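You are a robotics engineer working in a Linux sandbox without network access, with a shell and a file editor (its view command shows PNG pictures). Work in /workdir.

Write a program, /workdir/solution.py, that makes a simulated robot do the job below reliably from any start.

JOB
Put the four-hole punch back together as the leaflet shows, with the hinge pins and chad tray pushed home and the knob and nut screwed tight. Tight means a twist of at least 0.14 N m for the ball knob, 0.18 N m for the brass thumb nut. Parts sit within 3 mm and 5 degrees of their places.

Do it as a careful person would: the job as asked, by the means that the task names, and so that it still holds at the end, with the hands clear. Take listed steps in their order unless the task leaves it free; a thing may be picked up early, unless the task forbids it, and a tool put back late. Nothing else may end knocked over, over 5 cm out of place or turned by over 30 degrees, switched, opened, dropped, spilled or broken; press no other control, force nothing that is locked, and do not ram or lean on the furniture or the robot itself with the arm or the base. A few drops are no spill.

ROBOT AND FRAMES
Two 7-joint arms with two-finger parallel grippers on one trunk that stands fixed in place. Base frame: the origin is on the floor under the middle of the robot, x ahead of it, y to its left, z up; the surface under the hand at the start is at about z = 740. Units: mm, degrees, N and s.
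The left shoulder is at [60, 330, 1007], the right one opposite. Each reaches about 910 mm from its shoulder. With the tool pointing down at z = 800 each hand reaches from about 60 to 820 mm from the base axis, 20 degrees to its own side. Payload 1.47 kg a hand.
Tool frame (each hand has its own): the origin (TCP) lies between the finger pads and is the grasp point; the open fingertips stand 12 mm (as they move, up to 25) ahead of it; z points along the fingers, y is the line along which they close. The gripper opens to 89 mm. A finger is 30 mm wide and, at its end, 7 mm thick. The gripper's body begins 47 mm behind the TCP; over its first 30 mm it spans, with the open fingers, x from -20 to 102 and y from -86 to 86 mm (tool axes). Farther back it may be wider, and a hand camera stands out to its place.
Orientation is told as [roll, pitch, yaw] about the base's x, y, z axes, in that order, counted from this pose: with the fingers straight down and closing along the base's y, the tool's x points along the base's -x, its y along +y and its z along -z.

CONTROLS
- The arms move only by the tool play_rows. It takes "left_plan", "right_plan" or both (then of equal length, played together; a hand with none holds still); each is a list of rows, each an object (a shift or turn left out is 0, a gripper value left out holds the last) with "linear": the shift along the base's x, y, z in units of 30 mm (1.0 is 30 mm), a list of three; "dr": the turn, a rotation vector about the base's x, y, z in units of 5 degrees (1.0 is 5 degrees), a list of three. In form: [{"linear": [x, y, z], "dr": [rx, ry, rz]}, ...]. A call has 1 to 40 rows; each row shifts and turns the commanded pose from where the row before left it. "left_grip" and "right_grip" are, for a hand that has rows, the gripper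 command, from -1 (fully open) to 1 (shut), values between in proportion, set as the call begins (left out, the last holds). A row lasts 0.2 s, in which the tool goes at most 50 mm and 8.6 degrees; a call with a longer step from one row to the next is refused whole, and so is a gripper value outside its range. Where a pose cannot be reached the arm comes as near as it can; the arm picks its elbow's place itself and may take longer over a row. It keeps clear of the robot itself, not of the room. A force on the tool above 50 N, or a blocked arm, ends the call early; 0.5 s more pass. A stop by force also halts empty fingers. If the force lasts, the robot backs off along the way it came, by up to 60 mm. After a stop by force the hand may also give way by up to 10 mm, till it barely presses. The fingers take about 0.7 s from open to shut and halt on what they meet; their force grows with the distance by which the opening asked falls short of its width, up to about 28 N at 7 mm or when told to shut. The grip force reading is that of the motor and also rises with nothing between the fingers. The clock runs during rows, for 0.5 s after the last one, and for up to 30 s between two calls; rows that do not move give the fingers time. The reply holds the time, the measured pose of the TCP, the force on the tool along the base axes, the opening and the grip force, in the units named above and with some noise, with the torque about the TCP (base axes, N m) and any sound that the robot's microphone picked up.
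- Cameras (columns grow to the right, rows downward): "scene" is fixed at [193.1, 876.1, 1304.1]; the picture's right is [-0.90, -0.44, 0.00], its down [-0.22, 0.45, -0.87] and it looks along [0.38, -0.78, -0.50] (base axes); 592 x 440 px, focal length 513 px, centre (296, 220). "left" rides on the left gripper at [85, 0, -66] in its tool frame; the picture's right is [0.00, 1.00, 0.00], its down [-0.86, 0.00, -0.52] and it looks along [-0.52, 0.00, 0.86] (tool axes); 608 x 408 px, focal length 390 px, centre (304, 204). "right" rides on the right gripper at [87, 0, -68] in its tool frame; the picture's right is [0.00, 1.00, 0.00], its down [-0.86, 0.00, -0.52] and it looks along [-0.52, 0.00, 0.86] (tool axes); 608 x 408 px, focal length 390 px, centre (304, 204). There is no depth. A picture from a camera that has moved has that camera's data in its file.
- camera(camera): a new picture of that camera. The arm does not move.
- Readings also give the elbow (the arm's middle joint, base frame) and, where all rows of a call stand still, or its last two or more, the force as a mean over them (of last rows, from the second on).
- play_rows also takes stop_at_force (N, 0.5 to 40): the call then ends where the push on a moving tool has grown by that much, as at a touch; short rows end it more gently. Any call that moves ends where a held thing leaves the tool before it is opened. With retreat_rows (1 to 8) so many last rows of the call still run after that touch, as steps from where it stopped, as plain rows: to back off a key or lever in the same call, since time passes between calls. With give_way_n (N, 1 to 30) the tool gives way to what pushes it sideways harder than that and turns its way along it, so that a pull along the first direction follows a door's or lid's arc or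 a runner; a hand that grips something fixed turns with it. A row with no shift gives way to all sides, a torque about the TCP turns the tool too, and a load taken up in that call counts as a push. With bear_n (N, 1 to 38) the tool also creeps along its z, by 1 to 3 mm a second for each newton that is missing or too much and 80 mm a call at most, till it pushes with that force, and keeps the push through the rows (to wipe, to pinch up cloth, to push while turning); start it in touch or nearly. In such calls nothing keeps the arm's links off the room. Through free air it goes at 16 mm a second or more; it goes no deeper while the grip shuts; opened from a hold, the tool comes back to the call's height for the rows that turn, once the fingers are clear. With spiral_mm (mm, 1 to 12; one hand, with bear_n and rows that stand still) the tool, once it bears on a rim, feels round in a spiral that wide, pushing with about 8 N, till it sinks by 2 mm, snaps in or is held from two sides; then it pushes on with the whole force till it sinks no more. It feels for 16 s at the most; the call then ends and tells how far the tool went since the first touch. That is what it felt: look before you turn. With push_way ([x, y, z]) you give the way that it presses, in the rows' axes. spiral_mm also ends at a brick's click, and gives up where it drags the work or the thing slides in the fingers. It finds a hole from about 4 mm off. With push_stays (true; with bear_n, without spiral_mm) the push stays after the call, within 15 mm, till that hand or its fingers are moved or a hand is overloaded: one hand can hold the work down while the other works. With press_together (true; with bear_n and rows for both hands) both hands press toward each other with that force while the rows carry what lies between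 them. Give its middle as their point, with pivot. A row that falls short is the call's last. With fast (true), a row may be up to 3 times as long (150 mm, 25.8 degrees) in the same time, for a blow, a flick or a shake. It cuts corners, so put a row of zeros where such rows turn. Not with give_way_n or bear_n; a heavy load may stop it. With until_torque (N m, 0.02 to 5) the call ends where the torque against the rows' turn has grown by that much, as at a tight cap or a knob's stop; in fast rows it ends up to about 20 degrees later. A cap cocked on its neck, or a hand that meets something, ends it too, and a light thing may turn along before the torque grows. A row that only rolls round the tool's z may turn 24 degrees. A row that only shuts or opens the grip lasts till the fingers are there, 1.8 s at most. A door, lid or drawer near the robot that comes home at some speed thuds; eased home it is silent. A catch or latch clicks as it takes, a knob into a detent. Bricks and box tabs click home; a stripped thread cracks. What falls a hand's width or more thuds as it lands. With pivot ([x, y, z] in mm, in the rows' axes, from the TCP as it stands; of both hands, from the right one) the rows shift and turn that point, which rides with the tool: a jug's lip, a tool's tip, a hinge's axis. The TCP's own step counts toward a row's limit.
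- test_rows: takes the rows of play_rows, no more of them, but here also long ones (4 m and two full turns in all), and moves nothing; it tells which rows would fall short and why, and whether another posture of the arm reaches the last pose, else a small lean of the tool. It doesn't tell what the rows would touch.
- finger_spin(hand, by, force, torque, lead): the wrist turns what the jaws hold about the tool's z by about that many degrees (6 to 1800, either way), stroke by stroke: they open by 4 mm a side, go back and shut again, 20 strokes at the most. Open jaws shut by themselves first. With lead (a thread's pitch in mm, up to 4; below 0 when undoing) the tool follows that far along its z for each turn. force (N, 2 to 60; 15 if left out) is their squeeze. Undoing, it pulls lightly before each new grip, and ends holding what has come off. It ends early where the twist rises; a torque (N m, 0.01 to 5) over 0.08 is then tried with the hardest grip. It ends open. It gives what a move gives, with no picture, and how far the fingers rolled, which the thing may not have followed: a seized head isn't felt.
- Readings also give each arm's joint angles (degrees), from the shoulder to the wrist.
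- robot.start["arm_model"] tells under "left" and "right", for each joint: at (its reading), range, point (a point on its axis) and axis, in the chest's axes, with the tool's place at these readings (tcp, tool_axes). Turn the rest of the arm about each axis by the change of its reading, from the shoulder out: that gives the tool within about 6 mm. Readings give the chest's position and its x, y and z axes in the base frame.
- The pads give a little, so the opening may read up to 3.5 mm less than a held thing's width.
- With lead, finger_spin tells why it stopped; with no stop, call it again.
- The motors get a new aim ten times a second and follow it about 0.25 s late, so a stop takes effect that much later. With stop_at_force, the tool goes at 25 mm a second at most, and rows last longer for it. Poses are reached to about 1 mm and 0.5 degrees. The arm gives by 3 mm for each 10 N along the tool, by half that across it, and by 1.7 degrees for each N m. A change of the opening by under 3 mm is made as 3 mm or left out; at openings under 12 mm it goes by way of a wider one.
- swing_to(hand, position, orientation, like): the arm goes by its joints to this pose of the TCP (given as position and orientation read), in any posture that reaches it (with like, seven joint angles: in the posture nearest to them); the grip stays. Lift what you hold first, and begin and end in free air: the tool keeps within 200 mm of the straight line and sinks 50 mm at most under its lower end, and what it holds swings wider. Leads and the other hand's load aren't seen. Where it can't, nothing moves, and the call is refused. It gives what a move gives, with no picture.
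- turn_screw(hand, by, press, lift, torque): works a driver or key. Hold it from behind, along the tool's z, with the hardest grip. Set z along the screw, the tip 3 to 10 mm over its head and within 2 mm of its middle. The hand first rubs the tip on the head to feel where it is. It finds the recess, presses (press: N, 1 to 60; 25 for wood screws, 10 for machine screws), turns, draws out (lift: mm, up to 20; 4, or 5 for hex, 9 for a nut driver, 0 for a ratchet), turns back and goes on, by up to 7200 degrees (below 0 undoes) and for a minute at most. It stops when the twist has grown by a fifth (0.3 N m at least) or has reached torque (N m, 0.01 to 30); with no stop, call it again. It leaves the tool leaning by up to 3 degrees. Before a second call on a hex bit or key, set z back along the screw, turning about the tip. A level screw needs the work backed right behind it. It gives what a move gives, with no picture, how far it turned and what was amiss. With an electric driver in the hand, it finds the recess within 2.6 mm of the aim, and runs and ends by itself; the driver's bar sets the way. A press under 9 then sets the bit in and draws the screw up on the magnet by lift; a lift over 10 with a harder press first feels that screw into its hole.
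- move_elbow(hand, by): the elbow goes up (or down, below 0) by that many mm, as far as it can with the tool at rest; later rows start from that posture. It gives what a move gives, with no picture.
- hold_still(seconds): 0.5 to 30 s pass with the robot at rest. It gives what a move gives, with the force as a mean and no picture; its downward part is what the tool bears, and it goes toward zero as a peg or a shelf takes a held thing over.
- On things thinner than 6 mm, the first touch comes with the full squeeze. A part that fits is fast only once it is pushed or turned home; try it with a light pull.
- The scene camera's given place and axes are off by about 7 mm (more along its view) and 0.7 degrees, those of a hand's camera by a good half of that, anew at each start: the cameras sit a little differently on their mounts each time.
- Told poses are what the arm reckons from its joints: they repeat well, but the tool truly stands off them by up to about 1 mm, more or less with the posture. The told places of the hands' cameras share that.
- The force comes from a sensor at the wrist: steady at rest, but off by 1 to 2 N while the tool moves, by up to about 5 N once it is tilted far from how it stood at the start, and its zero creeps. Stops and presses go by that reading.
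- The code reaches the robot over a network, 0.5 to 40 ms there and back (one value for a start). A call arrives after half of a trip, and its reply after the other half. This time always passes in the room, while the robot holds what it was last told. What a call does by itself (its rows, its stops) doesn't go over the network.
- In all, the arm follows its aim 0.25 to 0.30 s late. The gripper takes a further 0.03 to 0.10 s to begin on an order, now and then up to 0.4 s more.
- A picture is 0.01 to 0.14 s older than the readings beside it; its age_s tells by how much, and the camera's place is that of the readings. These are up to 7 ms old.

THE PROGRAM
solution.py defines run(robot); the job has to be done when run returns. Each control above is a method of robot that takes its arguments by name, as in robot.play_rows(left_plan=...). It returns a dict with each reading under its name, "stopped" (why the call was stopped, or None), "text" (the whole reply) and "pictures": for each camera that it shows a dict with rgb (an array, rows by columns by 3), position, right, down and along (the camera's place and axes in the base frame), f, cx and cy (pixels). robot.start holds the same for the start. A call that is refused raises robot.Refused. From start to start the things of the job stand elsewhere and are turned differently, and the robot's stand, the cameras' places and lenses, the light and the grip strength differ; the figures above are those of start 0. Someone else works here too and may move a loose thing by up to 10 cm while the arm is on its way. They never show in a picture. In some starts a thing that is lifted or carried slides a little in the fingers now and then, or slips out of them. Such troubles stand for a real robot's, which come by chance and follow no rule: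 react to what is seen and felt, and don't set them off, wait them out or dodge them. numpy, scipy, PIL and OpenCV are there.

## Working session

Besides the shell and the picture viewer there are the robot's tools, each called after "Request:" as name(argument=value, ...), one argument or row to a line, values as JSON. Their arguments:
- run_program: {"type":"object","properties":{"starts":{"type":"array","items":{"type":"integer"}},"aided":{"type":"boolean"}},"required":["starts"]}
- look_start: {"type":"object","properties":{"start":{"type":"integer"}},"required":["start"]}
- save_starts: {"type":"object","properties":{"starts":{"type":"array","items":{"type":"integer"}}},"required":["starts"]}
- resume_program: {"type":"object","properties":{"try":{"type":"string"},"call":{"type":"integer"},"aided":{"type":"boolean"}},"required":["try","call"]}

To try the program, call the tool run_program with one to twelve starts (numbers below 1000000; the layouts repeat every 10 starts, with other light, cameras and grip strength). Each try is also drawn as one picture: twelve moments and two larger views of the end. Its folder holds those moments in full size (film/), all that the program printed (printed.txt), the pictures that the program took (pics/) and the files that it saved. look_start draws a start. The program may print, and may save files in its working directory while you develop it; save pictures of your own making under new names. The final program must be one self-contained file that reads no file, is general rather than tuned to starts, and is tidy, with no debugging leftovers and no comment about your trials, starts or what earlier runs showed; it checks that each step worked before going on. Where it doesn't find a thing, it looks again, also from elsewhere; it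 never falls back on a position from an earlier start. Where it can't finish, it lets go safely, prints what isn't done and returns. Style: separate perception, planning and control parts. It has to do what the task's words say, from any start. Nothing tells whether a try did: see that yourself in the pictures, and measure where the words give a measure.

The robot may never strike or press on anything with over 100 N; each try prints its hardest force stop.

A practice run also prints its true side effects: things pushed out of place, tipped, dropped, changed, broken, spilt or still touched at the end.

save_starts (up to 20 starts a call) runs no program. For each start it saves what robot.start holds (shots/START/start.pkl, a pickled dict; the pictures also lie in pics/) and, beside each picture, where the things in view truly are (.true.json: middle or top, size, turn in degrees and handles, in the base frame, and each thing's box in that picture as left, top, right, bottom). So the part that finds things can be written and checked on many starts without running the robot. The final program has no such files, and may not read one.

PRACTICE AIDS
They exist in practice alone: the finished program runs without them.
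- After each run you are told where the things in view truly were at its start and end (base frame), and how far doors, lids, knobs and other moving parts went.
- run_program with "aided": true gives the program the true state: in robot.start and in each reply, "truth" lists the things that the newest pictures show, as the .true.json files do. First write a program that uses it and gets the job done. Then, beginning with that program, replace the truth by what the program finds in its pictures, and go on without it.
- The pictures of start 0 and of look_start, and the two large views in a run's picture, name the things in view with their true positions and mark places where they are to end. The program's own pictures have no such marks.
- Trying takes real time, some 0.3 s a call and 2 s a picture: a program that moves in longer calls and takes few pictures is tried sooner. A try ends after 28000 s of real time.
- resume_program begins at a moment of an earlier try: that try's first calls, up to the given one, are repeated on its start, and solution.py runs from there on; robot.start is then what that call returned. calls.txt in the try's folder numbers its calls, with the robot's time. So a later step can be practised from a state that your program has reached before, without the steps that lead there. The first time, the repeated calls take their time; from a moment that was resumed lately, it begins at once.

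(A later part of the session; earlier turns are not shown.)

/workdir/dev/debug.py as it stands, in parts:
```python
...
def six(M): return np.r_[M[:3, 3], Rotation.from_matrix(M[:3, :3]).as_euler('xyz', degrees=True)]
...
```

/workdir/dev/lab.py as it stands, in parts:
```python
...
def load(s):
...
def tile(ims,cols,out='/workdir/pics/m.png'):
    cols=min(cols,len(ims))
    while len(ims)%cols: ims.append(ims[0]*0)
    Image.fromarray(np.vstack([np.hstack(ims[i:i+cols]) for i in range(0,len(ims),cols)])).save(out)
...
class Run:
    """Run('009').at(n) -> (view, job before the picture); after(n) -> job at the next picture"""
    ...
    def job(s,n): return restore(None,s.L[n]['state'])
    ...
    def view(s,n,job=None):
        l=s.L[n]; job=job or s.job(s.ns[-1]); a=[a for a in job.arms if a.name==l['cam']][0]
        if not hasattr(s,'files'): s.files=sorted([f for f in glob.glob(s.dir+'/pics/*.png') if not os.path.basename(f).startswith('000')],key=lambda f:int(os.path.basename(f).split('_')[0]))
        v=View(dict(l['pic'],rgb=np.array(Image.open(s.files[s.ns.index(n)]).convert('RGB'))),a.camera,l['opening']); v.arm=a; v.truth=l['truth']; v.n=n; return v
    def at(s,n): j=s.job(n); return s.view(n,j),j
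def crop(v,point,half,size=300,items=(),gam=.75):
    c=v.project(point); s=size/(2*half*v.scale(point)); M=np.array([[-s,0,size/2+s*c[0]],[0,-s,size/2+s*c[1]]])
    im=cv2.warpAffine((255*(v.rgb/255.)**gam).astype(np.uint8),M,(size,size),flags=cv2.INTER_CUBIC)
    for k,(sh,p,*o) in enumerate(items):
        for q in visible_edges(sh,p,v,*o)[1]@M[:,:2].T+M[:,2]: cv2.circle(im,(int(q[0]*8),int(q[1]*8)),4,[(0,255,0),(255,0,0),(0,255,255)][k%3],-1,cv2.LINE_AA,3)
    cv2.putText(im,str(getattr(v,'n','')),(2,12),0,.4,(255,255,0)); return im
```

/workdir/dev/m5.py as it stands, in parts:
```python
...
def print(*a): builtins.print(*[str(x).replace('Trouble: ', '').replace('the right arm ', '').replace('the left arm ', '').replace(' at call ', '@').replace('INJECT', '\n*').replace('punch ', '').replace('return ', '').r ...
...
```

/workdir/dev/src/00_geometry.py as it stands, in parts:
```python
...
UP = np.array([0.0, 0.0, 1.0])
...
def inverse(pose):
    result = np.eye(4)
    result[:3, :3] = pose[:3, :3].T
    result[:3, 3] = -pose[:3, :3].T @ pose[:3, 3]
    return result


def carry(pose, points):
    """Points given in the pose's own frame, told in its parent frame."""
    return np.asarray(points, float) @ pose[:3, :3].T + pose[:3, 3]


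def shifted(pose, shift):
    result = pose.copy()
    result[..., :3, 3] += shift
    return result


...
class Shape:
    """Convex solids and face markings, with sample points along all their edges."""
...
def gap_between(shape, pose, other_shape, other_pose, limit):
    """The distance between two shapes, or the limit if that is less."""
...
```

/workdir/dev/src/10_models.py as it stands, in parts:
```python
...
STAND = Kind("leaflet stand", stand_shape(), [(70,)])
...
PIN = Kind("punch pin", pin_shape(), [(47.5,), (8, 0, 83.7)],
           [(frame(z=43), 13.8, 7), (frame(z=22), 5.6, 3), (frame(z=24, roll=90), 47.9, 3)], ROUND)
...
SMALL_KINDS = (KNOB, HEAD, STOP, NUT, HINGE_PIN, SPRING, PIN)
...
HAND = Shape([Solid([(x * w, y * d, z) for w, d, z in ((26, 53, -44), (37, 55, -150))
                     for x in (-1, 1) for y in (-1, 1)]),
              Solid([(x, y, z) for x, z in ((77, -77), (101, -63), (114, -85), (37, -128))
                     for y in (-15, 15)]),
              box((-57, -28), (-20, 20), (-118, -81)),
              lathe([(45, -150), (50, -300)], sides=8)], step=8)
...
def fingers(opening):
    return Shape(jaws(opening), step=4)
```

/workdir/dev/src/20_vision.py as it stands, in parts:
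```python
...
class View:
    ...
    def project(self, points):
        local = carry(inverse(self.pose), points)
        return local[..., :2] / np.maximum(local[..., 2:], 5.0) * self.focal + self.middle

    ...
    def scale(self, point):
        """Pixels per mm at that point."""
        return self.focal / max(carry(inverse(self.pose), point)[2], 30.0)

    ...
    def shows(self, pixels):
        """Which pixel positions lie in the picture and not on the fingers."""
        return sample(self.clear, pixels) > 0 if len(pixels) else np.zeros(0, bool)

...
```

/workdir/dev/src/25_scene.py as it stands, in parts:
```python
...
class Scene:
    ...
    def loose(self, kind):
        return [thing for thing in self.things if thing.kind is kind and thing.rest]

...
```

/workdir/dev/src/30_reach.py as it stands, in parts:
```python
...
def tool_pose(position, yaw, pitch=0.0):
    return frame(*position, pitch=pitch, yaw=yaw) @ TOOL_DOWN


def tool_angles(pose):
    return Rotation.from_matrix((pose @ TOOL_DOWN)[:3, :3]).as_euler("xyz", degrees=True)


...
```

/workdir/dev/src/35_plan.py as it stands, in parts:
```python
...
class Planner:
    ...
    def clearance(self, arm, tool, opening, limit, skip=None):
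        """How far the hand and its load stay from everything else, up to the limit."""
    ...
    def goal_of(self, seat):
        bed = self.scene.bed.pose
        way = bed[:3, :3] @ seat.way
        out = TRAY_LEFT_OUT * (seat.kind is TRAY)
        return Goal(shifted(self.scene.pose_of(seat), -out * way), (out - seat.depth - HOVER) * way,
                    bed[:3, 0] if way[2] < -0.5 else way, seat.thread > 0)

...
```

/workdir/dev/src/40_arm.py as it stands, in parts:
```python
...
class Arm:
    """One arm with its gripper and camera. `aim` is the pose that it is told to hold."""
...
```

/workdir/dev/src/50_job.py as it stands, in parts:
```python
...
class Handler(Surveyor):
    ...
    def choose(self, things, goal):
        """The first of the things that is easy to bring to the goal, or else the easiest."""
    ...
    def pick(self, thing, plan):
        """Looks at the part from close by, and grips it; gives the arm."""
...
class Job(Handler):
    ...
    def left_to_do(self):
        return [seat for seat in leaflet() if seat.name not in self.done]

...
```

View /workdir/pics/m.png

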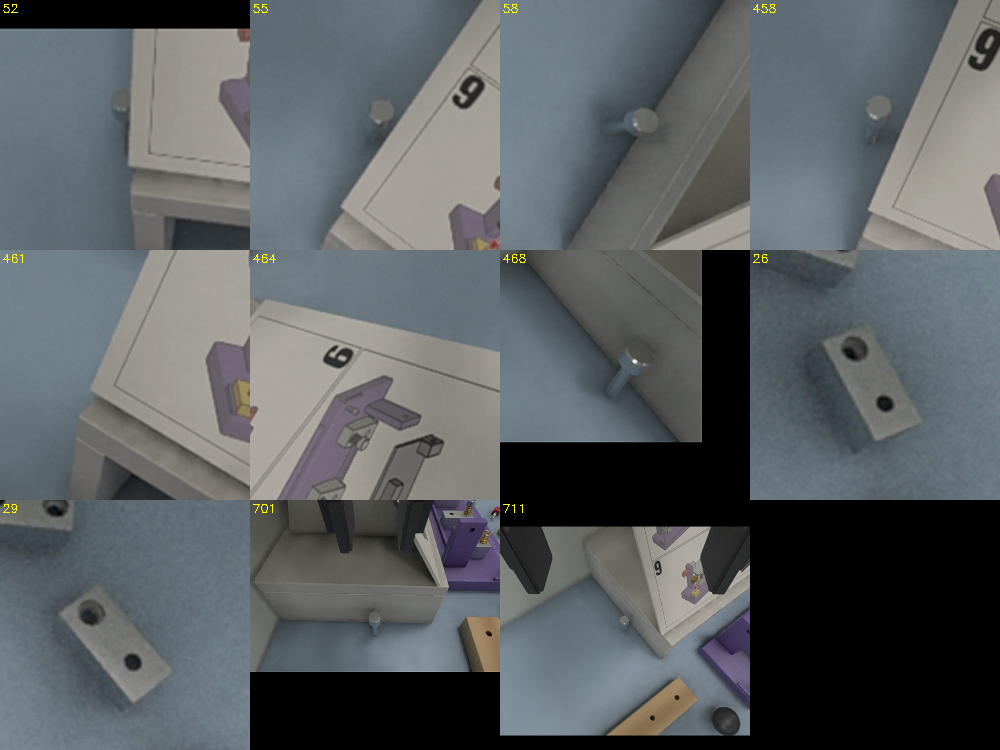

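```bash
cd /workdir/dev; ls ../runs | tr '\n' ' '; for r in ../runs/*2; do grep -m1 update $r/trace.txt 2>/dev/null| cut -c1-70; grep "pick punch pin" $r/trace.txt 2>/dev/null | grep " 42[0-9]\."; done; grep -n "STAND" src/10_models.py; sed -n '/^def stand/,/^$/p' src/10_models.py; sed -n '/^class Run/,$p' lab.py
```

```text
002_start0 003_start0 005_start0 006_start0 007_start60 008_start61 008_start62 008_start63 008_start64 008_start65 008_start66 008_start67 008_start68 008_start69 009_start61 010_start61 011_start61 012_start61 013_start61 014_start61 015_start61 016_start61 017_start61 018_start61 019_start61 020_start61 021_start61 022_start60 022_start66 022_start68 023_start68 024_start68 025_start60 025_start62 025_start63 025_start66 025_start67 026_start70 026_start73 026_start76 026_start77 026_start78 027_start70 027_start71 027_start74 027_start75 027_start76 027_start79 028_start81 028_start82 028_start83 028_start84 029_start85 029_start87 030_start85 030_start87 031_start90 031_start91 031_start92 031_start93 031_start94 [40] update 12s bed(529,160)0/0.00 stan(706,187)0/0.56 tray(391,-187)0
[178] pick punch pin [653.9  426.73 759.93] left 6.1 [  0. -20. -90.] [  0.   -20.    21.72] [ 3.71  0.   58.33]
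[61] update 20s bed(528,159)0/0.00 stan(706,186)0/0.56 tray(390,-187)0
[61] update 22s bed(529,160)0/0.00 stan(706,187)0/0.55 tray(391,-186)0
[696] pick punch pin [654.89 427.07 761.81] left 6.8 [  0.16 -10.55 -81.73] [  0.   -10.    36.76] [-3.53  0.   60.27]
18:STAND_DEPTH, FENCE_HEIGHT = 202.0, 180.0
110:    return Shape([box((0, STAND_DEPTH), (-225, 225), (65, 79.5), "any"), Solid(leaflet, "any")]
111:                 + [box((0, STAND_DEPTH), (side * 205, side * 225), (0, 65), "any")
150:STAND = Kind("leaflet stand", stand_shape(), [(70,)])
173:LARGE_KINDS = (BED, STAND, TRAY, LEVER, RACK)
def stand_shape():
    leaflet = carry(frame(4.5, 0, 85.3, pitch=29.5), box((0, 5), (-210, 210), (0, 300)).corners)
    return Shape([box((0, STAND_DEPTH), (-225, 225), (65, 79.5), "any"), Solid(leaflet, "any")]
                 + [box((0, STAND_DEPTH), (side * 205, side * 225), (0, 65), "any")
                    for side in (1, -1)], step=6)

class Run:
    """Run('009').at(n) -> (view, job before the picture); after(n) -> job at the next picture"""
    def __init__(s,name): s.dir=glob.glob(f'/workdir/runs/{name}*')[0]; s.L={l['n']:l for l in pickle.load(open(s.dir+'/views.pkl','rb'))}; s.ns=sorted(s.L)
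    def job(s,n): return restore(None,s.L[n]['state'])
    def after(s,n): return s.job(s.ns[min(s.ns.index(n)+1,len(s.ns)-1)])
    def view(s,n,job=None):
        l=s.L[n]; job=job or s.job(s.ns[-1]); a=[a for a in job.arms if a.name==l['cam']][0]
        if not hasattr(s,'files'): s.files=sorted([f for f in glob.glob(s.dir+'/pics/*.png') if not os.path.basename(f).startswith('000')],key=lambda f:int(os.path.basename(f).split('_')[0]))
        v=View(dict(l['pic'],rgb=np.array(Image.open(s.files[s.ns.index(n)]).convert('RGB'))),a.camera,l['opening']); v.arm=a; v.truth=l['truth']; v.n=n; return v
    def at(s,n): j=s.job(n); return s.view(n,j),j
def crop(v,point,half,size=300,items=(),gam=.75):
    c=v.project(point); s=size/(2*half*v.scale(point)); M=np.array([[-s,0,size/2+s*c[0]],[0,-s,size/2+s*c[1]]])
    im=cv2.warpAffine((255*(v.rgb/255.)**gam).astype(np.uint8),M,(size,size),flags=cv2.INTER_CUBIC)
    for k,(sh,p,*o) in enumerate(items):
        for q in visible_edges(sh,p,v,*o)[1]@M[:,:2].T+M[:,2]: cv2.circle(im,(int(q[0]*8),int(q[1]*8)),4,[(0,255,0),(255,0,0),(0,255,255)][k%3],-1,cv2.LINE_AA,3)
    cv2.putText(im,str(getattr(v,'n','')),(2,12),0,.4,(255,255,0)); return im
```

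```bash
cd /workdir/dev; cat src/10_models.py
```

```text
# ======================================================================================
# Models
# ======================================================================================
# Each part's frame is upright when the part is in place, with x toward the back of the
# bed. The bed's frame lies on the table, under the middle of the row of dies.

BED_TOP = 26.0
DIES = (-120.0, -40.0, 40.0, 120.0)
DOWEL_X, COUNTERBORE = 28.0, 5.0
HEAD_HEIGHT, SPRING_LENGTH, PIN_SHANK = 26.0, 22.0, 38.3
HINGE_X, HINGE_Z = 42.0, 93.9
POST_INSIDE, POST_OUTSIDE = 140.6, 150.8
LEDGE_TOP = 79.3
STUD_X, STUD_Y, STUD_TOP = -25.0, 160.5, 54.0
BED_FRONT, SLOT_FLOOR = -50.0, 6.0
RULER = box((-50, -37), (-156, 156), (BED_TOP - 0.1, BED_TOP))
RACK_HOLES, RACK_TOP = (-66.1, -22.0, 22.0, 66.1), 25.0
STAND_DEPTH, FENCE_HEIGHT = 202.0, 180.0
TAB_END = -23.3
THREAD = 6.4  # the knob and the nut slide down their studs to this far from home
KNOB_X, LEVER_THICK, LEVER_BORE = -108.0, 5.0, 14.0


def bed_shape():
    solids = [box((BED_FRONT, 61), (-177.1, 177.1), (3.7, BED_TOP), "purple"),
              box((42.5, 47.6), (-133.2, 133.2), (BED_TOP, 33.5), "purple"),
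              box((-43.8, -6.2), (173.3, 177.1), (BED_TOP, 30.3), "purple"),
              lathe([(3, BED_TOP), (3, STUD_TOP - 1), (2, STUD_TOP)],
                    at=frame(STUD_X, STUD_Y), sides=12)]
    marks = outline([(BED_FRONT, -135, 3.7), (BED_FRONT, 135, 3.7),
                     (BED_FRONT, 135, 19.8), (BED_FRONT, -135, 19.8)], (-1, 0, 0))
    for side in (1, -1):
        inside, outside = side * POST_INSIDE, side * POST_OUTSIDE
        solids += [box((26.3, 59.4), (inside, outside), (BED_TOP, 104.5), "purple"),
                   box((44, 59.8), (side * 133.2, inside), (BED_TOP, LEDGE_TOP), "purple"),
                   box((52.4, 59.8), (side * 133.2, inside), (LEDGE_TOP, 87.3), "purple")]
        marks += rim(3.1, frame(HINGE_X, inside, HINGE_Z, roll=90 * side))
        marks += rim(3.1, frame(HINGE_X, outside, HINGE_Z, roll=-90 * side))
    for y in DIES:
        solids.append(lathe([(3.9, BED_TOP), (3.9, 41.5), (2.4, 43)],
                            at=frame(DOWEL_X, y), sides=12))
        marks += rim(6, frame(0, y, BED_TOP)) + rim(2.9, frame(0, y, BED_TOP))
    return Shape(solids, marks, step=4)


def head_shape():
    return Shape([box((-8.8, 41.7), (-11.8, 11.8), (3, HEAD_HEIGHT), "grey"),
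                  box((12.1, 41.7), (-11.8, 11.8), (0, 3))],
                 rim(6.25, frame(z=HEAD_HEIGHT)) + rim(4.1, frame(DOWEL_X, 0, HEAD_HEIGHT))
                 + rim(3.3, frame(z=3, roll=180)) + rim(4.1, frame(DOWEL_X, roll=180)))


def spring_shape():
    return Shape([lathe([(5.6, 0), (5.6, SPRING_LENGTH)], "yellow")], step=1.2)


def pin_shape():
    return Shape([lathe([(2.2, 0), (2.8, 1.2), (2.8, PIN_SHANK)], "steel", sides=16),
                  lathe([(6.9, PIN_SHANK), (6.9, 47), (6, 47.9)], "steel")], step=1.5)


def lever_shape():
    solids = [box((-49.8, 9.5), (-139.6, 139.6), (0, 4.4), "grey"),
              box((-125.1, -49.8), (-24.2, 24.2), (0, 4.4), "grey"),
              box((-37.4, -26.8), (-100, 100), (4.4, 19.6), "grey"),
              lathe([(2.8, 4.4), (2.8, 21)], at=frame(KNOB_X), sides=12)]
    marks = []
    for side in (1, -1):
        solids.append(box((-9.4, 9.4), (side * 126.7, side * 139.6), (4.4, 22.6), "grey"))
        marks += rim(3, frame(0, side * 126.7, LEVER_BORE, roll=90 * side))
        marks += rim(3, frame(0, side * 139.6, LEVER_BORE, roll=-90 * side))
    return Shape(solids, marks, step=4)


def hinge_pin_shape():
    axis = frame(pitch=90)
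    return Shape([lathe([(8.55, -20), (8.55, 0)], "red", axis, sides=8),
                  lathe([(2.9, 0), (2.9, 22), (1.6, 24)], None, axis, sides=12)], step=1.5)


def knob_shape():
    angles = np.radians(np.arange(-80, 81, 16))
    ball = zip(18.2 * np.cos(angles), 26.3 + 14.5 * np.sin(angles))
    return Shape([lathe(ball, "dark"), lathe([(9.7, 0), (9.7, 16)], "dark")])


def stop_shape():
    return Shape([box((-17.8, 17.8), (-11.8, 11.8), (0, 13.8), "yellow")],
                 rim(3.1, frame(z=13.8)) + rim(3.1, frame(roll=180)))


def nut_shape():
    return Shape([lathe([(12.3, 3), (12.3, 14.9)], "yellow"), lathe([(7, 0), (7, 3)], "yellow")],
                 rim(3.15, frame(z=14.9)) + rim(3.15, frame(roll=180)))


def tray_shape():
    return Shape([box((0, 63), (-133.7, 133.7), (0, 13.2), "dark"),
                  box((-2.5, 0), (-139.5, 139.5), (0, 17.2), "dark"),
                  box((TAB_END, -2.5), (-5.8, 5.8), (1, 21), "dark")], step=4)


def rack_shape():
    marks = [edge for y in RACK_HOLES for edge in rim(3.2, frame(0, y, RACK_TOP))]
    return Shape([box((-19.9, 19.9), (-87.7, 87.7), (0, RACK_TOP), "yellow")], marks, step=4)


def stand_shape():
    leaflet = carry(frame(4.5, 0, 85.3, pitch=29.5), box((0, 5), (-210, 210), (0, 300)).corners)
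    return Shape([box((0, STAND_DEPTH), (-225, 225), (65, 79.5), "any"), Solid(leaflet, "any")]
                 + [box((0, STAND_DEPTH), (side * 205, side * 225), (0, 65), "any")
                    for side in (1, -1)], step=6)


class Rest:
    """A way for a shape to rest on the table, and the height at which its colour shows."""

    def __init__(self, shape, level, roll=0.0, pitch=0.0):
        turned = frame(roll=roll, pitch=pitch)
        patches = [carry(turned, solid.corners) for solid in shape.solids if solid.colour]
        middle = (np.vstack(patches).min(0) + np.vstack(patches).max(0))[:2] / 2
        self.pose = shifted(turned, [*-middle, -carry(turned, shape.corners)[:, 2].min()])
        self.patches = [Solid((patch - [*middle, 0]) * [1, 1, 0.001]) for patch in patches]
        self.level = level
        extents = [np.ptp(np.vstack(patches) @ way) for way in circle(1)]
        self.round, self.size = np.ptp(extents) < 0.5, max(extents)

    def yaws(self, step):
        return np.arange(0, 1 if self.round else 180 if len(self.patches) == 1 else 360, step)


class Kind:
    """A sort of thing.

    rests   each as (level, roll, pitch); the usual one comes first
    grips   each as (a frame whose y is the closing line, width, depth between the pads)
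    twins   the moves that leave it the same
    """

    def __init__(self, name, shape, rests, grips=(), twins=(np.eye(4),)):
        self.name, self.shape, self.grips = name, shape, grips
        self.rests = [Rest(shape, *rest) for rest in rests]
        self.twins = np.array(twins)
        self.round = len(twins) >= len(ROUND)
        self.large = bool(shape.radius > 60)


ROUND = [frame(yaw=yaw) for yaw in range(0, 360, 15)]
BED = Kind("bed", bed_shape(), [(22,)])
STAND = Kind("leaflet stand", stand_shape(), [(70,)])
RACK = Kind("rack", rack_shape(), [(18,)])
TRAY = Kind("chad tray", tray_shape(), [(9,)],
            [(frame(-16, 0, 13), 11.6, 7), (frame(30.2, 0, 8, yaw=90), 65.5, 5)])
LEVER = Kind("lever plate", lever_shape(), [(3,)], [(frame(-32.1, 0, 14, yaw=90), 12, 7)])
HEAD = Kind("punch head", head_shape(),
            [(26,), (26, 180), (23.6, 90), (23.6, -90), (50.5, 0, 90), (50.5, 0, -90)],
            [(frame(10, 0, 16), 23.6, 9), (frame(16.4, 0, 13, yaw=90), 50.5, 8),
             (frame(16.4, 0, 13, roll=90), 25.9, 8)])
SPRING = Kind("return spring", spring_shape(), [(11,), (5.6, 0, 90)],
              [(frame(z=18), 11.4, 7), (frame(z=11, roll=90), SPRING_LENGTH, 4)],
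              ROUND + [frame(z=SPRING_LENGTH, pitch=180) @ twin for twin in ROUND])
PIN = Kind("punch pin", pin_shape(), [(47.5,), (8, 0, 83.7)],
           [(frame(z=43), 13.8, 7), (frame(z=22), 5.6, 3), (frame(z=24, roll=90), 47.9, 3)], ROUND)
HINGE_PIN = Kind("hinge pin", hinge_pin_shape(), [(8,), (14, 0, -90)],
                 [(frame(-13), 15.8, 5.5), (frame(2, yaw=90), 44, 4)],
                 [frame(roll=roll) for roll in range(0, 360, 45)])
KNOB = Kind("ball knob", knob_shape(), [(26,), (14.5, 180), (18, 0, 75)],
            [(frame(z=26.3), 36.3, 10)], ROUND)
STOP = Kind("paper stop", stop_shape(), [(8,), (13, 90), (19, 0, 90)],
            [(frame(z=9, yaw=90), 35.6, 5), (frame(z=10), 23.6, 5)], ROUND[::12])
NUT = Kind("thumb nut", nut_shape(), [(10,), (7, 180), (14, 0, 90)],
           [(frame(z=9.5), 24.6, 6), (frame(z=6.5), 24.6, 6)], ROUND)
LARGE_KINDS = (BED, STAND, TRAY, LEVER, RACK)
SMALL_KINDS = (KNOB, HEAD, STOP, NUT, HINGE_PIN, SPRING, PIN)


class Seat:
    """A part's place, on the bed or on the part in another seat, and how deep it goes in."""

    def __init__(self, name, kind, place, depth, way=(0, 0, -1), base=None):
        self.name, self.kind, self.place, self.depth = name, kind, place, depth
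        self.way, self.base = np.array(way, float), base
        self.thread = THREAD if kind in (KNOB, NUT) else 0.0


def leaflet():
    """The seats, in the order in which the leaflet fills them."""
    spring_foot = HEAD_HEIGHT - COUNTERBORE
    heads = [Seat(f"{HEAD.name} {number}", HEAD, frame(0, y, BED_TOP), 17)
             for number, y in enumerate(DIES, 1)]
    seats = heads + [Seat(f"{kind.name} {number}", kind, frame(z=z), depth, base=head.name)
                     for kind, z, depth in (
                         (SPRING, spring_foot, COUNTERBORE),
                         (PIN, spring_foot + SPRING_LENGTH - PIN_SHANK, PIN_SHANK))
                     for number, head in enumerate(heads, 1)]
    seats.append(Seat(LEVER.name, LEVER, frame(HINGE_X, 0, HINGE_Z - LEVER_BORE), 25))
    seats += [Seat(f"{name} hinge pin", HINGE_PIN,
                   frame(HINGE_X, side * POST_OUTSIDE, HINGE_Z + 0.5, yaw=-90 * side), 24,
                   (0, -side, 0))
              for name, side in (("right", -1), ("left", 1))]
    return seats + [Seat(KNOB.name, KNOB, frame(KNOB_X, 0, LEVER_THICK), 17, base=LEVER.name),
                    Seat(STOP.name, STOP, frame(STUD_X, STUD_Y, BED_TOP), STUD_TOP - BED_TOP),
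                    Seat(NUT.name, NUT, frame(STUD_X, STUD_Y, BED_TOP + 14), 14),
                    Seat(TRAY.name, TRAY, frame(BED_FRONT, 0, SLOT_FLOOR), 63, (1, 0, 0))]


# The things on which a dropped part may come to lie, and how high.
DECKS = {BED: BED_TOP, LEVER: 4.4, TRAY: 2.0, RACK: RACK_TOP}

# For parts that carry others: the pivot about which they have play, and how much they have.
PLAY = {HEAD: (frame(DOWEL_X), (0.2, 0.2, 0.05, 0, 0, 3)),
        LEVER: (frame(z=LEVER_BORE), (0.4, 1, 0.2, 0, 2, 0.1))}


def fingertip(opening):
    """How far the fingertips stand ahead of the TCP; they swing on 55 mm links."""
    return np.sqrt(55.0 ** 2 - (opening / 2 - 8.9) ** 2) - 30.04


@lru_cache(maxsize=None)
def jaws(opening):
    """The solids of both fingers and their links, in the tool's frame."""
    tip, solids = fingertip(opening), []
    swing = np.arcsin((opening / 2 - 8.9) / 55) + np.radians(20.3)
    knee_y, knee_z = 35 + 59 * np.sin(swing), 59 * np.cos(swing) - 90.7
    for side in (1, -1):
        def slab(half_width, corners):
            return Solid([(x, side * (opening / 2 + y), tip + z)
                          for x in (-half_width, half_width) for y, z in corners])
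        knee = (knee_y - opening / 2, knee_z - tip)
        solids += [slab(16, [(0, 0), (6.5, 0), (6.5, -40), (0, -40)]),
                   slab(9, [(6, -6), (11, -6), (13, -10), (13, -40), (6, -40)]),
                   slab(15, [(0, -40), (14, -40), (17, -46), (12, -60), (0, -60)]),
                   slab(10, [(14, -40), (31, -57), knee, (10, -75)])]
    return solids


def fingertips_shape(opening):
    """The plates, pads and ribs of both fingers, as the hand's camera sees them."""
    tip, solids = np.sqrt(57.7 ** 2 - (opening / 2 - 8.3) ** 2) - 34.3, []
    for side in (1, -1):
        for half_width, ys, short in ((15.6, (0, 2), 0), (15.7, (2, 7), 0.9), (7.6, (7, 14), 9.8)):
            solids.append(box((-half_width, half_width), side * (opening / 2 + np.array(ys)),
                              (tip - 37.7, tip - short), "dark"))
    return Shape(solids)


HAND = Shape([Solid([(x * w, y * d, z) for w, d, z in ((26, 53, -44), (37, 55, -150))
                     for x in (-1, 1) for y in (-1, 1)]),
              Solid([(x, y, z) for x, z in ((77, -77), (101, -63), (114, -85), (37, -128))
                     for y in (-15, 15)]),
              box((-57, -28), (-20, 20), (-118, -81)),
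              lathe([(45, -150), (50, -300)], sides=8)], step=8)


@lru_cache(maxsize=None)
def fingers(opening):
    return Shape(jaws(opening), step=4)
```

```bash
cd /workdir/dev; cat > /tmp/q.py <<'E'
exec(open("lab.py").read())
R=Run('031_start92'); v,j=R.at(701); st=j.scene.loose(STAND)[0]; print(six(st.pose),j.scene.table)
for z in (917,890,870,860,850,840,830,800):
    tool=tool_pose((654,430,z),-82,-10.8)
    print(z,[round(gap_between(Shape([s],step=3),tool,st.shape,st.pose,50),1) for s in HAND.solids],round(gap_between(fingers(29),tool,st.shape,st.pose,50),1))
print(tool_angles(tool), (inverse(st.pose)@tool)[:3,3])
ims=[crop(R.at(n)[0],np.array([655,400,850]),170,400,[(st.shape,st.pose)]) for n in (701,711,714)]
tile(ims,3)
E
python /tmp/q.py; grep -E "^\[(702|703|705|706)\]" ../runs/031_start92/trace.txt | cut -c1-300
```

```text
[606.21 176.66 737.57   0.     0.     6.42] 737.5707300417305
917 [np.float64(17.8), 50, np.float64(8.6), np.float64(36.0)] 13.1
890 [np.float64(17.5), 50, np.float64(-2.2), np.float64(29.0)] 15.9
870 [np.float64(17.5), 50, np.float64(-3.2), np.float64(24.1)] 18.9
860 [np.float64(17.3), 50, np.float64(-3.5), np.float64(22.0)] 18.3
850 [np.float64(17.1), 50, np.float64(-3.6), np.float64(22.0)] 10.3
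840 [np.float64(16.9), 50, np.float64(-3.6), np.float64(21.6)] 1.7
830 [np.float64(16.7), 50, np.float64(-3.9), np.float64(21.3)] 0.6
800 [np.float64(16.2), 50, np.float64(-1.2), np.float64(20.9)] 0.6
[  0.  -10.8 -82. ] [ 75.83 246.41  62.43]
[703] 1111.5 play_r l 11  [656.6, 442.3, 850.9] [4.8, -12.0, -83.7] F [-18.2, -3.0, 31.4] M [-0.71, -2.12, -0.54] w 29.1 0.0 j [-8, 32, 95, 70] el 1229.0 
[703] TROUBLE
[703] ===== recover 703
[705] 1120.5 play_r l 40  [495.1, 409.9, 903.3] [-2.7, 0.7, 119.4] F [-1.5, 0.2, 0.2] M [-0.01, -0.23, 0.01] w 29.1 0.0 j [-9, -2, 132, -71] el 1302.1 
[706] 1125.3 play_r l 21  [591.1, 392.4, 944.9] [-4.2, 6.6, 32.1] F [-1.0, 0.2, 0.4] M [-0.02, -0.17, 0.03] w 29.1 0.1 j [-5, 17, 99, -161] el 1272.1 
[706] TROUBLE
[706] ===== recover 706Traceback (most recent call last):
  File "/tmp/q.py", line 7, in <module>
    ims=[crop(R.at(n)[0],np.array([655,400,850]),170,400,[(st.shape,st.pose)]) for n in (701,711,714)]
              ~~~~^^^
  File "<string>", line 77, in at
  File "<string>", line 71, in job
KeyError: 714
```

View /workdir/pics/m.png

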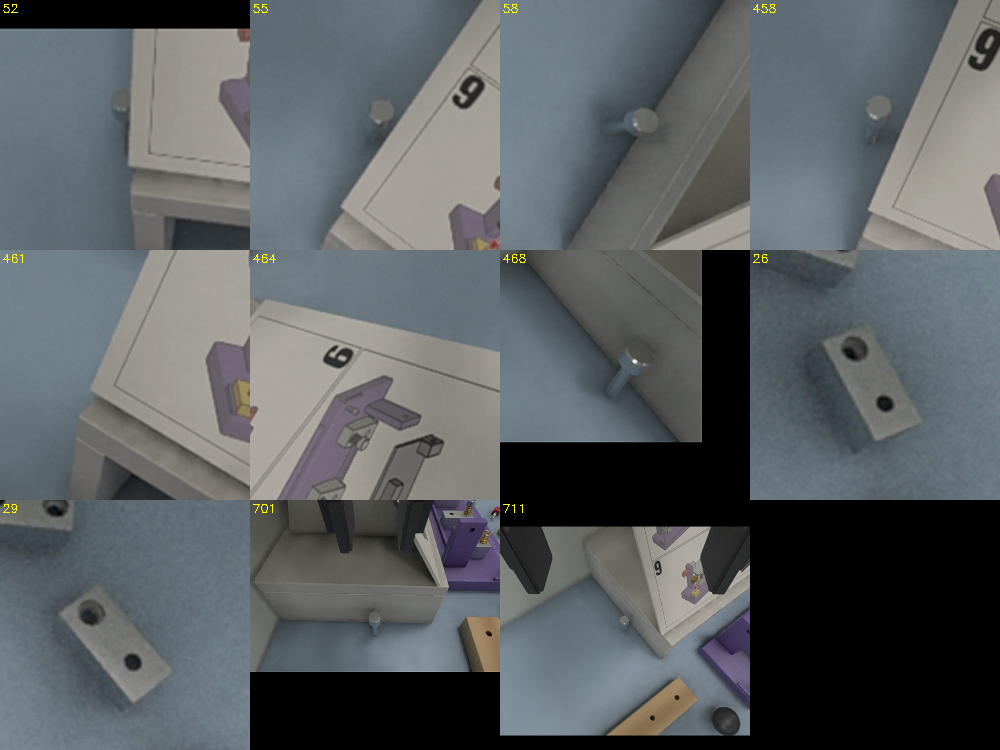

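```bash
cd /workdir/dev; cat > /tmp/q.py <<'E'
exec(open("lab.py").read())
Arm.pose=property(lambda a:a.aim); Arm.opening=29; Arm.last_joint=77
R=Run('031_start92'); v,j=R.at(696); st=j.scene.loose(STAND)[0]; P=j.planner
seat=j.left_to_do()[0]; goal=P.goal_of(seat)
th,p=j.choose(j.scene.loose(PIN),goal); print(six(th.pose),p.pick[:3,3],tool_angles(p.pick),p.cost,p.opening)
for z in (0,27,55,85,110):
    tool=shifted(p.pick,z*UP)
    print(z,[round(float(gap_between(Shape([s],step=3),tool,st.shape,st.pose,50)),1) for s in HAND.solids],gap_between(HAND,tool,st.shape,st.pose,50),P.clearance(p.arm,tool,29,9,th))
E
python /tmp/q.py; sed -n '/^class Solid/,/^def gap_between/p' src/00_geometry.py
```

```text
[654.99 426.85 737.86  -0.28  -0.5  -36.7 ] [652.73 441.19 796.47] [  0.16 -10.55 -81.73] 6.810557308519938 29.8
0 [25.3, 50.0, 7.0, 30.0] 7.036809195543061 7.036809195543061
27 [26.7, 50.0, 5.4, 30.5] 5.399694439742916 5.399694439742916
55 [27.0, 50.0, 5.6, 30.7] 5.648493610336146 5.648493610336146
85 [27.7, 50.0, 6.2, 34.4] 6.230667339671811 6.230667339671811
110 [28.2, 50.0, 6.4, 38.2] 6.387208698959142 6.387208698959142
class Solid:
    """A convex body: its corners, its face planes and the edges between them."""

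    def __init__(self, corners, colour=None):
        self.corners = np.asarray(corners, float)
        self.colour = colour
        hull = ConvexHull(self.corners)
        self.planes = np.unique(hull.equations.round(5), axis=0)
        self.centre = (self.corners.min(0) + self.corners.max(0)) / 2
        self.radius = np.linalg.norm(self.corners - self.centre, axis=1).max()
        self.edges = []
        for i, neighbours in enumerate(hull.neighbors):
            for k, j in enumerate(neighbours):
                one, other = hull.equations[i, :3], hull.equations[j, :3]
                if j > i and one @ other < 0.9999:
                    a, b = self.corners[np.delete(hull.simplices[i], k)]
                    self.edges.append((a, b, one, other))

    def gap(self, points):
        """How far each point lies outside, at least; below zero for points inside."""
        return (points @ self.planes[:, :3].T + self.planes[:, 3]).max(axis=1)

    def hides(self, points, eye, grow):
        """Which of the points the body, grown by so much, hides from the eye."""
        at_point = points @ self.planes[:, :3].T + self.planes[:, 3] - grow
        slope = self.planes[:, :3] @ eye + self.planes[:, 3] - grow - at_point
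        crossing = -at_point / np.where(np.abs(slope) < 1e-9, 1e-9, slope)
        enter = np.where(slope < 0, crossing, 0.0).max(axis=1)
        leave = np.where(slope < 0, 1.0, crossing).min(axis=1)
        return np.maximum(enter, 0.0) < np.minimum(leave, 1.0)


def box(xs, ys, zs, colour=None):
    return Solid(list(itertools.product(xs, ys, zs)), colour)


def circle(radius, z=0.0, sides=24):
    angles = (np.arange(sides) + 0.5) * 2 * np.pi / sides
    return np.stack([radius * np.cos(angles), radius * np.sin(angles), np.full(sides, z)], 1)


def lathe(profile, colour=None, at=np.eye(4), sides=24):
    """A convex body of revolution about the z axis of `at`, from (radius, height) pairs."""
    return Solid(carry(at, np.vstack([circle(r, z, sides) for r, z in profile])), colour)


def outline(corners, normal):
    """The edges of a closed figure drawn on a face."""
    corners, normal = np.asarray(corners, float), np.asarray(normal, float)
    return [(a, b, normal, normal) for a, b in zip(corners, np.roll(corners, 1, axis=0))]


def rim(radius, at):
    """The edges of a hole's rim in a face whose normal is the z axis of `at`."""
    return outline(carry(at, circle(radius * 1.02, sides=16)), at[:3, 2])


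class Shape:
    """Convex solids and face markings, with sample points along all their edges."""

    def __init__(self, solids, marks=(), step=2.0):
        self.solids = solids
        self.coloured = [solid for solid in solids if solid.colour]
        self.colour = self.coloured[0].colour if self.coloured else None
        self.corners = np.vstack([solid.corners for solid in solids])
        self.centre = (self.corners.min(0) + self.corners.max(0)) / 2
        self.radius = np.linalg.norm(self.corners - self.centre, axis=1).max()
        rows = []
        for a, b, one, other in [e for solid in solids for e in solid.edges] + list(marks):
            length = np.linalg.norm(b - a)
            count = max(1, int(length / step + 0.37))
            for share in (np.arange(count) + 0.5) / count:
                rows.append(np.r_[a + share * (b - a), (b - a) / length, one, other])
        self.points, self.tangents, self.first, self.second = np.split(np.array(rows), 4, 1)
        one, other, both = (self.contains(self.points + 0.1 * (a * self.first + b * self.second))
                            for a, b in ((1, -1), (-1, 1), (1, 1)))
        self.seams = (one ^ other) & ~both
        bend = (self.first * self.second).sum(1)
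        self.rounded = (bend > 0.8) & (bend < 0.9999)

    def contains(self, points):
        return np.any([solid.gap(points) < -0.01 for solid in self.solids], axis=0)

    def facing(self, eye):
        """Which edge points face the eye. Seams between flush solids don't show."""
        sight = eye - self.points
        one, other = (sight * self.first).sum(1) > 0, (sight * self.second).sum(1) > 0
        return np.where(self.rounded, one ^ other, one | other) & ~self.seams

    def hides(self, points, eye, grow):
        hidden = np.zeros(len(points), bool)
        for solid in self.solids:
            hidden |= solid.hides(points, eye, grow)
        return hidden

    def gap(self, points, limit):
        """The least distance of the points from the shape, or the limit if that is less."""
        for solid in self.solids:
            near = np.abs(points - solid.centre).max(axis=1) < solid.radius + limit
            if near.any():
                limit = min(limit, solid.gap(points[near]).min())
        return limit


def gap_between(shape, pose, other_shape, other_pose, limit):
```

```bash
cd /workdir/dev; cat > /tmp/q.py <<'E'
exec(open("lab.py").read())
R=Run('031_start92'); v,j=R.at(701); st=j.scene.loose(STAND)[0]
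print([n for n in R.ns if n>680][:14])
print([(t['name'],t['centre'],t.get('size'),t['yaw']) for n in (701,711,52) for t in R.L[n]['truth'] if 'leaf' in t['name'] or 'stand' in t['name'] or 'ris' in t['name']])
ims=[crop(R.at(n)[0],np.array([655,400,830]),130,400,[(st.shape,st.pose)]) for n in (701,711,55)]
tile(ims,3)
E
python /tmp/q.py
```

```text
[681, 684, 688, 692, 696, 701, 711, 715, 718, 719, 722, 725, 726, 729]
[]
```

View /workdir/pics/m.png

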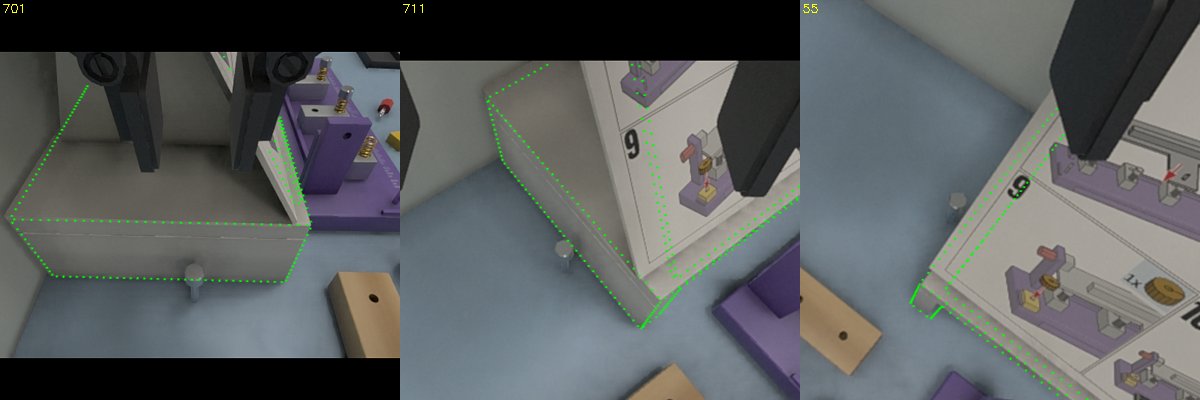

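```bash
cd /workdir/dev; cat src/20_vision.py | sed -n '/^def visible_edges/,$p'; cat > /tmp/q.py <<'E'
exec(open("lab.py").read())
ims=[]
for r in '031_start90 031_start91 031_start92 031_start93 031_start94 027_start75 027_start76 026_start77 026_start78 027_start79'.split():
    R=Run(r); n0=[n for n in R.ns if R.L[n]['state']['outline'] is not None][0]; j=R.job(n0); st=j.scene.loose(STAND)[0]
    V=[R.view(n,j) for n in R.ns if n<n0]
    for side in (1,-1):
        p=carry(st.pose,(25,side*215,110))
        v=max([v for v in V if v.shows(v.project(p[None]))[0]] or V,key=lambda v:-np.linalg.norm(v.project(p)-[304,250])+100*v.scale(p))
        ims.append(crop(v,p,70,200,[(st.shape,st.pose)]))
tile(ims,6)
E
python /tmp/q.py
```

```text
def visible_edges(shape, pose, view, others=(), masked=True):
    """The shape's edge points that the view shows, their pixels and their pixel normals."""
    eye = carry(inverse(pose), view.eye)
    chosen = np.flatnonzero(shape.facing(eye))
    points = carry(pose, shape.points[chosen])
    pixels = view.project(points)
    inside = ((pixels > 3) & (pixels < np.array(view.rgb.shape[1::-1]) - 4)).all(1)
    keep = inside & view.shows(pixels) if masked else inside
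    chosen, points, pixels = chosen[keep], points[keep], pixels[keep]
    keep = ~shape.hides(shape.points[chosen], eye, -0.15)
    for other in others:
        back = inverse(other.pose)
        keep[keep] = ~other.shape.hides(carry(back, points[keep]), carry(back, view.eye), -0.1)
    along = view.project(points + shape.tangents[chosen] @ pose[:3, :3].T * 0.1) - pixels
    normals = unit(along)[:, ::-1] * [1, -1]
    return shape.points[chosen[keep]], pixels[keep], normals[keep]


def doubled(normals):
    return np.stack([normals[:, 0] ** 2 - normals[:, 1] ** 2, 2 * normals.prod(1)], 1)


def nearest_edges(image, pixels, normals, reach):
    """Looks along each normal for an image edge; gives its offset and a weight for it."""
    offsets = np.arange(-reach - 1.5, reach + 1.51, 0.5)
    lines = pixels[:, None] + offsets[:, None] * normals[:, None]
    sideways = normals[:, None, ::-1] * [1, -1]
    profile = sum(sample(image, lines + k * sideways) for k in (-2, -1, 0, 1, 2)) / 5
    slope = np.linalg.norm(profile[:, 3:] - profile[:, :-3], axis=2) / 1.5
    before, here, after = slope[:, :-2], slope[:, 1:-1], slope[:, 2:]
    places = offsets[1:-4] + 0.75
    peaks = (here >= before) & (here > after)
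    best = np.argmax(peaks * np.sqrt(here) * np.exp(-0.7 * (places / reach) ** 2), axis=1)
    rows = np.arange(len(pixels))
    a, b, c = before[rows, best], here[rows, best], after[rows, best]
    fine = np.clip(0.25 * (c - a) / np.maximum(2 * b - a - c, 1e-6), -0.25, 0.25)
    return places[best] + fine, peaks[rows, best] * b ** 2 / (b ** 2 + 25)


class Matches:
    """Edge points of a shape, paired with the edges found next to them in one view.

    Over a long reach, and for a spring, only the outline of the shape's colour is used.
    """

    def __init__(self, shape, pose, view, reach, others=(), masked=True):
        points, pixels, normals = visible_edges(shape, pose, view, others, masked)
        image = view.matte if shape is PIN.shape else view.channels
        if len(pixels) and (reach > 5 or shape is SPRING.shape):
            cover = view.cover(shape.coloured, pose)
            outer = sample(cover, pixels + 2 * normals) != sample(cover, pixels - 2 * normals)
            points, pixels, normals = points[outer], pixels[outer], normals[outer]
            image = view.coils if reach <= 5 else 60 * view.colours[shape.colour][..., None]
        self.view, self.points, self.normals = view, points, normals
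        self.targets, self.weights = pixels, np.zeros(0)
        if len(pixels):
            offsets, self.weights = nearest_edges(image, pixels, normals, reach)
            self.targets = pixels + offsets[:, None] * normals

    def errors(self, pose):
        pixels = self.view.project(carry(pose, self.points))
        return ((pixels - self.targets) * self.normals).sum(1)


def solve(errors, weights, start, spread, tolerance):
    """Robust least squares over values that are expected within `spread` of zero."""
    values, spread = np.array(start, float), np.asarray(spread, float)
    free = np.flatnonzero(spread > 0)
    base = errors(values)
    nudges = np.eye(len(values))[free] * 1e-3
    slopes = np.stack([(errors(values + nudge) - base) / 1e-3 for nudge in nudges], 1)
    stiffness, step = 1 / spread[free] ** 2, np.zeros(len(free))
    for _ in range(6):
        trust = weights / (1 + ((base + slopes @ step) / tolerance) ** 2) ** 2
        step = -np.linalg.solve(slopes.T @ (slopes * trust[:, None]) + np.diag(stiffness),
                                slopes.T @ (trust * base) + stiffness * values[free])
    values[free] += step
    return values


def fit(shape, pose, views, spread, others=(), axes=None, reaches=(4, 3, 2, 1.5)):
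    """Moves the pose onto the edges in the views.

    `spread` tells how far it may be off in shift and turn, about `axes` (by default
    the base's axes, set in the shape's middle).
    """
    axes = frame(*carry(pose, shape.centre)) if axes is None else axes
    local, values = inverse(axes) @ pose, np.zeros(6)
    for reach in reaches:
        matches = [Matches(shape, pose, view, reach, others) for view in views]
        values = solve(
            lambda v: np.concatenate([m.errors(axes @ frame(*v) @ local) for m in matches]),
            np.concatenate([m.weights for m in matches]), values, spread, 0.7 * reach)
        pose = axes @ frame(*values) @ local
    return pose


def calibrate(views, shape, pose):
    """Corrects the cameras' mounts from views of one thing and of the fingers.

    Gives the thing's pose.
    """
    cameras = list({view.camera: None for view in views})
    tips = [fingertips_shape(view.opening) for view in views]
    spread = [10, 10, 10, 0, 0, 5] + [3, 3, 6, 0.5, 0.5, 0.5] * len(cameras)
    first_view = len(spread)
    spread += [0.25] * 3 * len(views)

    def poses(values):
        for camera, correction in zip(cameras, values[6:first_view].reshape(-1, 6)):
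            camera.correction = frame(*correction)
        thing = pose @ frame(*values[:6])
        return ([shifted(thing, play) for play in values[first_view:].reshape(-1, 3)]
                + [view.tool for view in views])

    values = np.zeros(len(spread))
    for reach in (40, 28, 18, 12, 8, 6, 4, 3, 2, 1.5):
        matches = [Matches(shape, at, view, reach) for view, at in zip(views, poses(values))]
        matches += [Matches(t, v.tool, v, reach + 1, masked=False) for t, v in zip(tips, views)]
        weights = [m.weights * (1 if i < len(views) else 0.1) for i, m in enumerate(matches)]
        values = solve(lambda v: np.concatenate([m.errors(at) for m, at in zip(matches, poses(v))]),
                       np.concatenate(weights), values, spread, 0.7 * reach)
    poses(values)
    return pose @ frame(*values[:6])


def edge_scores(shape, pose, views, shifts, others=(), masked=True, most=120):
    """For each shift of the pose, how well the shape's edges agree with the views, to 1."""
    total, count = np.zeros(len(shifts)), 0
    for view in views:
        points, _, normals = visible_edges(shape, pose, view, others, masked)
        if len(points):
            stride = 1 + len(points) // most
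            pixels = view.project(carry(pose, points[::stride]) + shifts[:, None])
            coiled = shape is SPRING.shape and view.scale(pose[:3, 3]) > 1.8
            image = "blurred_coils" if coiled else "matte" if shape is PIN.shape else "channels"
            agreement = sample(view.directions(image), pixels) * doubled(normals[::stride])
            total += agreement.sum(2).mean(1) * len(points)
            count += len(points)
    return total / (count + 8)


def edge_score(shape, pose, views, others=(), masked=True):
    return float(edge_scores(shape, pose, views, np.zeros((1, 3)), others, masked, 400)[0])


def search(shape, poses, views, shifts, others):
    """Tries each pose with each shift; gives the best score and its pose."""
    scores = np.array([edge_scores(shape, pose, views, shifts, others) for pose in poses])
    i, j = np.unravel_index(scores.argmax(), scores.shape)
    return scores[i, j], shifted(poses[i], shifts[j])


def grid(radius, step, axes=(0, 1)):
    """Shifts that fill a circle (or a ball) across the given axes."""
    line = np.arange(-int(radius / step), int(radius / step) + 1) * step
    shifts = np.zeros((len(line) ** len(axes), 3))
    shifts[:, axes] = np.stack(np.meshgrid(*[line] * len(axes)), -1).reshape(len(shifts), -1)
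    return shifts[np.linalg.norm(shifts, axis=1) <= radius]
```

View /workdir/pics/m.png

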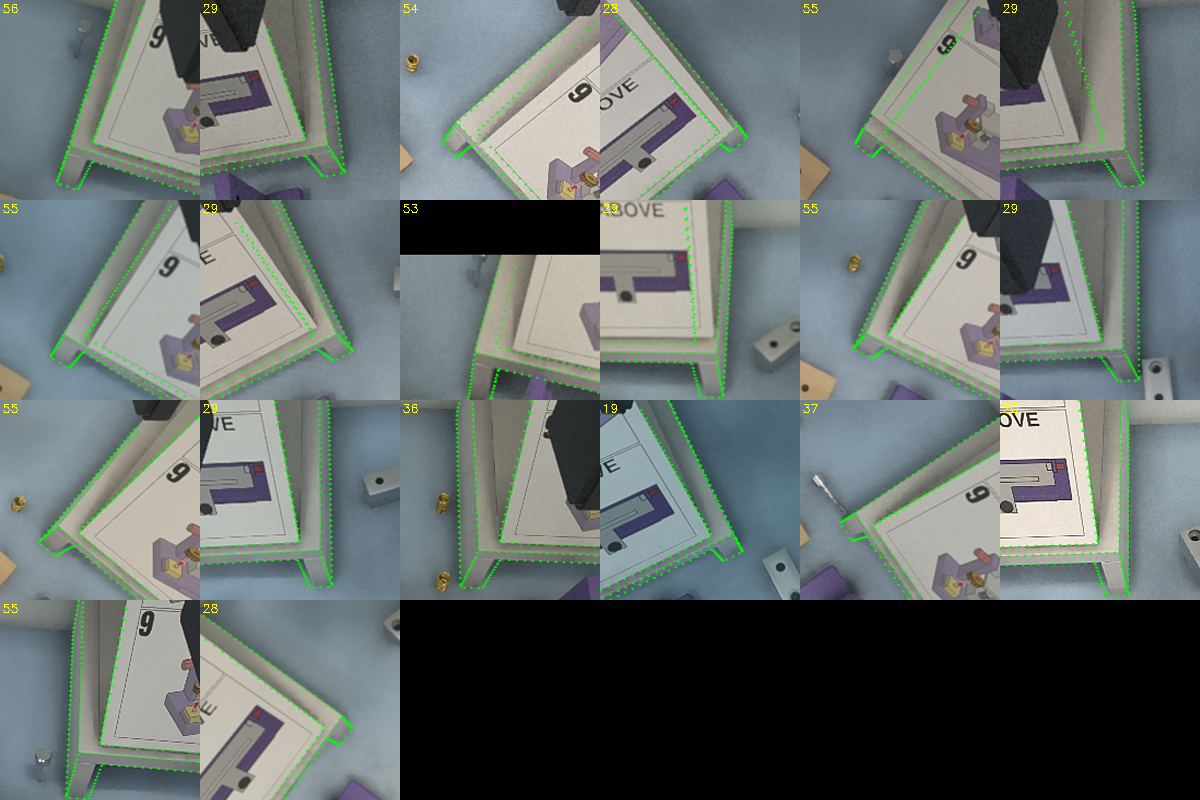

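```bash
cd /workdir/dev; cat > t32.py <<'E'
exec(open("lab.py").read())
import collections
T_=collections.defaultdict(list)
for d in sorted(glob.glob('/workdir/runs/02[5-9]*')+glob.glob('/workdir/runs/03*')):
    try: L=pickle.load(open(d+'/views.pkl','rb'))
    except Exception: continue
    seen=set()
    for i,l in enumerate(L):
        st=l['state']
        if st['outline'] is None: continue
        for name,pose,rest,seat,score,c in st['things']:
            if rest is None or name not in [k.name for k in SMALL_KINDS]: continue
            key=(name,round(score,4))
            if key in seen: continue
            seen.add(key); k=[k for k in SMALL_KINDS if k.name==name][0]; c=carry(pose,k.shape.centre)
            tr=[t for m in L[max(0,i-18):i+3] for t in m['truth'] or [] if name in t['name']]
            ok=any(np.linalg.norm(np.array(t['centre'])[:2]-c[:2])<12 for t in tr)
            T_[name,rest,ok].append(score)
for k in sorted(T_):
    s=np.sort(T_[k]); print(k,len(s),(s[:8] if k[2] else s[-14:]).round(2), np.median(s).round(2))
E
python t32.py
```

```text
('ball knob', 0, False) 122 [0.78 0.78 0.79 0.79 0.79 0.79 0.79 0.79 0.8  0.8  0.8  0.8  0.81 0.82] 0.75
('hinge pin', 0, True) 188 [0.36 0.38 0.4  0.42 0.42 0.42 0.43 0.43] 0.5
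('paper stop', 0, False) 66 [0.75 0.75 0.75 0.75 0.75 0.75 0.75 0.75 0.75 0.76 0.76 0.77 0.77 0.77] 0.73
('paper stop', 0, True) 19 [0.68 0.7  0.7  0.7  0.7  0.7  0.7  0.71] 0.71
('paper stop', 1, False) 1 [0.48] 0.48
('punch head', 0, True) 157 [0.02 0.05 0.5  0.52 0.53 0.53 0.53 0.53] 0.58
('punch head', 1, False) 1 [0.58] 0.58
('punch head', 1, True) 4 [0.08 0.52 0.59 0.65] 0.55
('punch head', 2, True) 16 [0.44 0.44 0.44 0.45 0.45 0.46 0.48 0.52] 0.52
('punch head', 3, False) 1 [0.78] 0.78
('punch head', 3, True) 4 [0.45 0.49 0.54 0.54] 0.51
('punch head', 4, False) 1 [0.62] 0.62
('punch head', 4, True) 7 [0.46 0.5  0.51 0.53 0.62 0.67 0.68] 0.53
('punch pin', 0, False) 10 [-0.01  0.07  0.19  0.19  0.23  0.25  0.25  0.26  0.33  0.51] 0.24
('punch pin', 0, True) 181 [0.14 0.25 0.3  0.33 0.34 0.34 0.35 0.35] 0.59
('punch pin', 1, False) 24 [0.26 0.28 0.28 0.28 0.28 0.29 0.29 0.3  0.32 0.35 0.36 0.37 0.37 0.39] 0.28
('punch pin', 1, True) 23 [0.23 0.31 0.31 0.38 0.38 0.38 0.41 0.41] 0.44
('return spring', 0, True) 143 [0.15 0.48 0.53 0.54 0.57 0.57 0.57 0.58] 0.64
('return spring', 1, False) 1 [0.36] 0.36
('return spring', 1, True) 47 [0.21 0.24 0.24 0.24 0.25 0.25 0.25 0.27] 0.44
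('thumb nut', 0, False) 98 [0.79 0.79 0.79 0.79 0.79 0.79 0.79 0.79 0.8  0.8  0.8  0.8  0.8  0.81] 0.76
```

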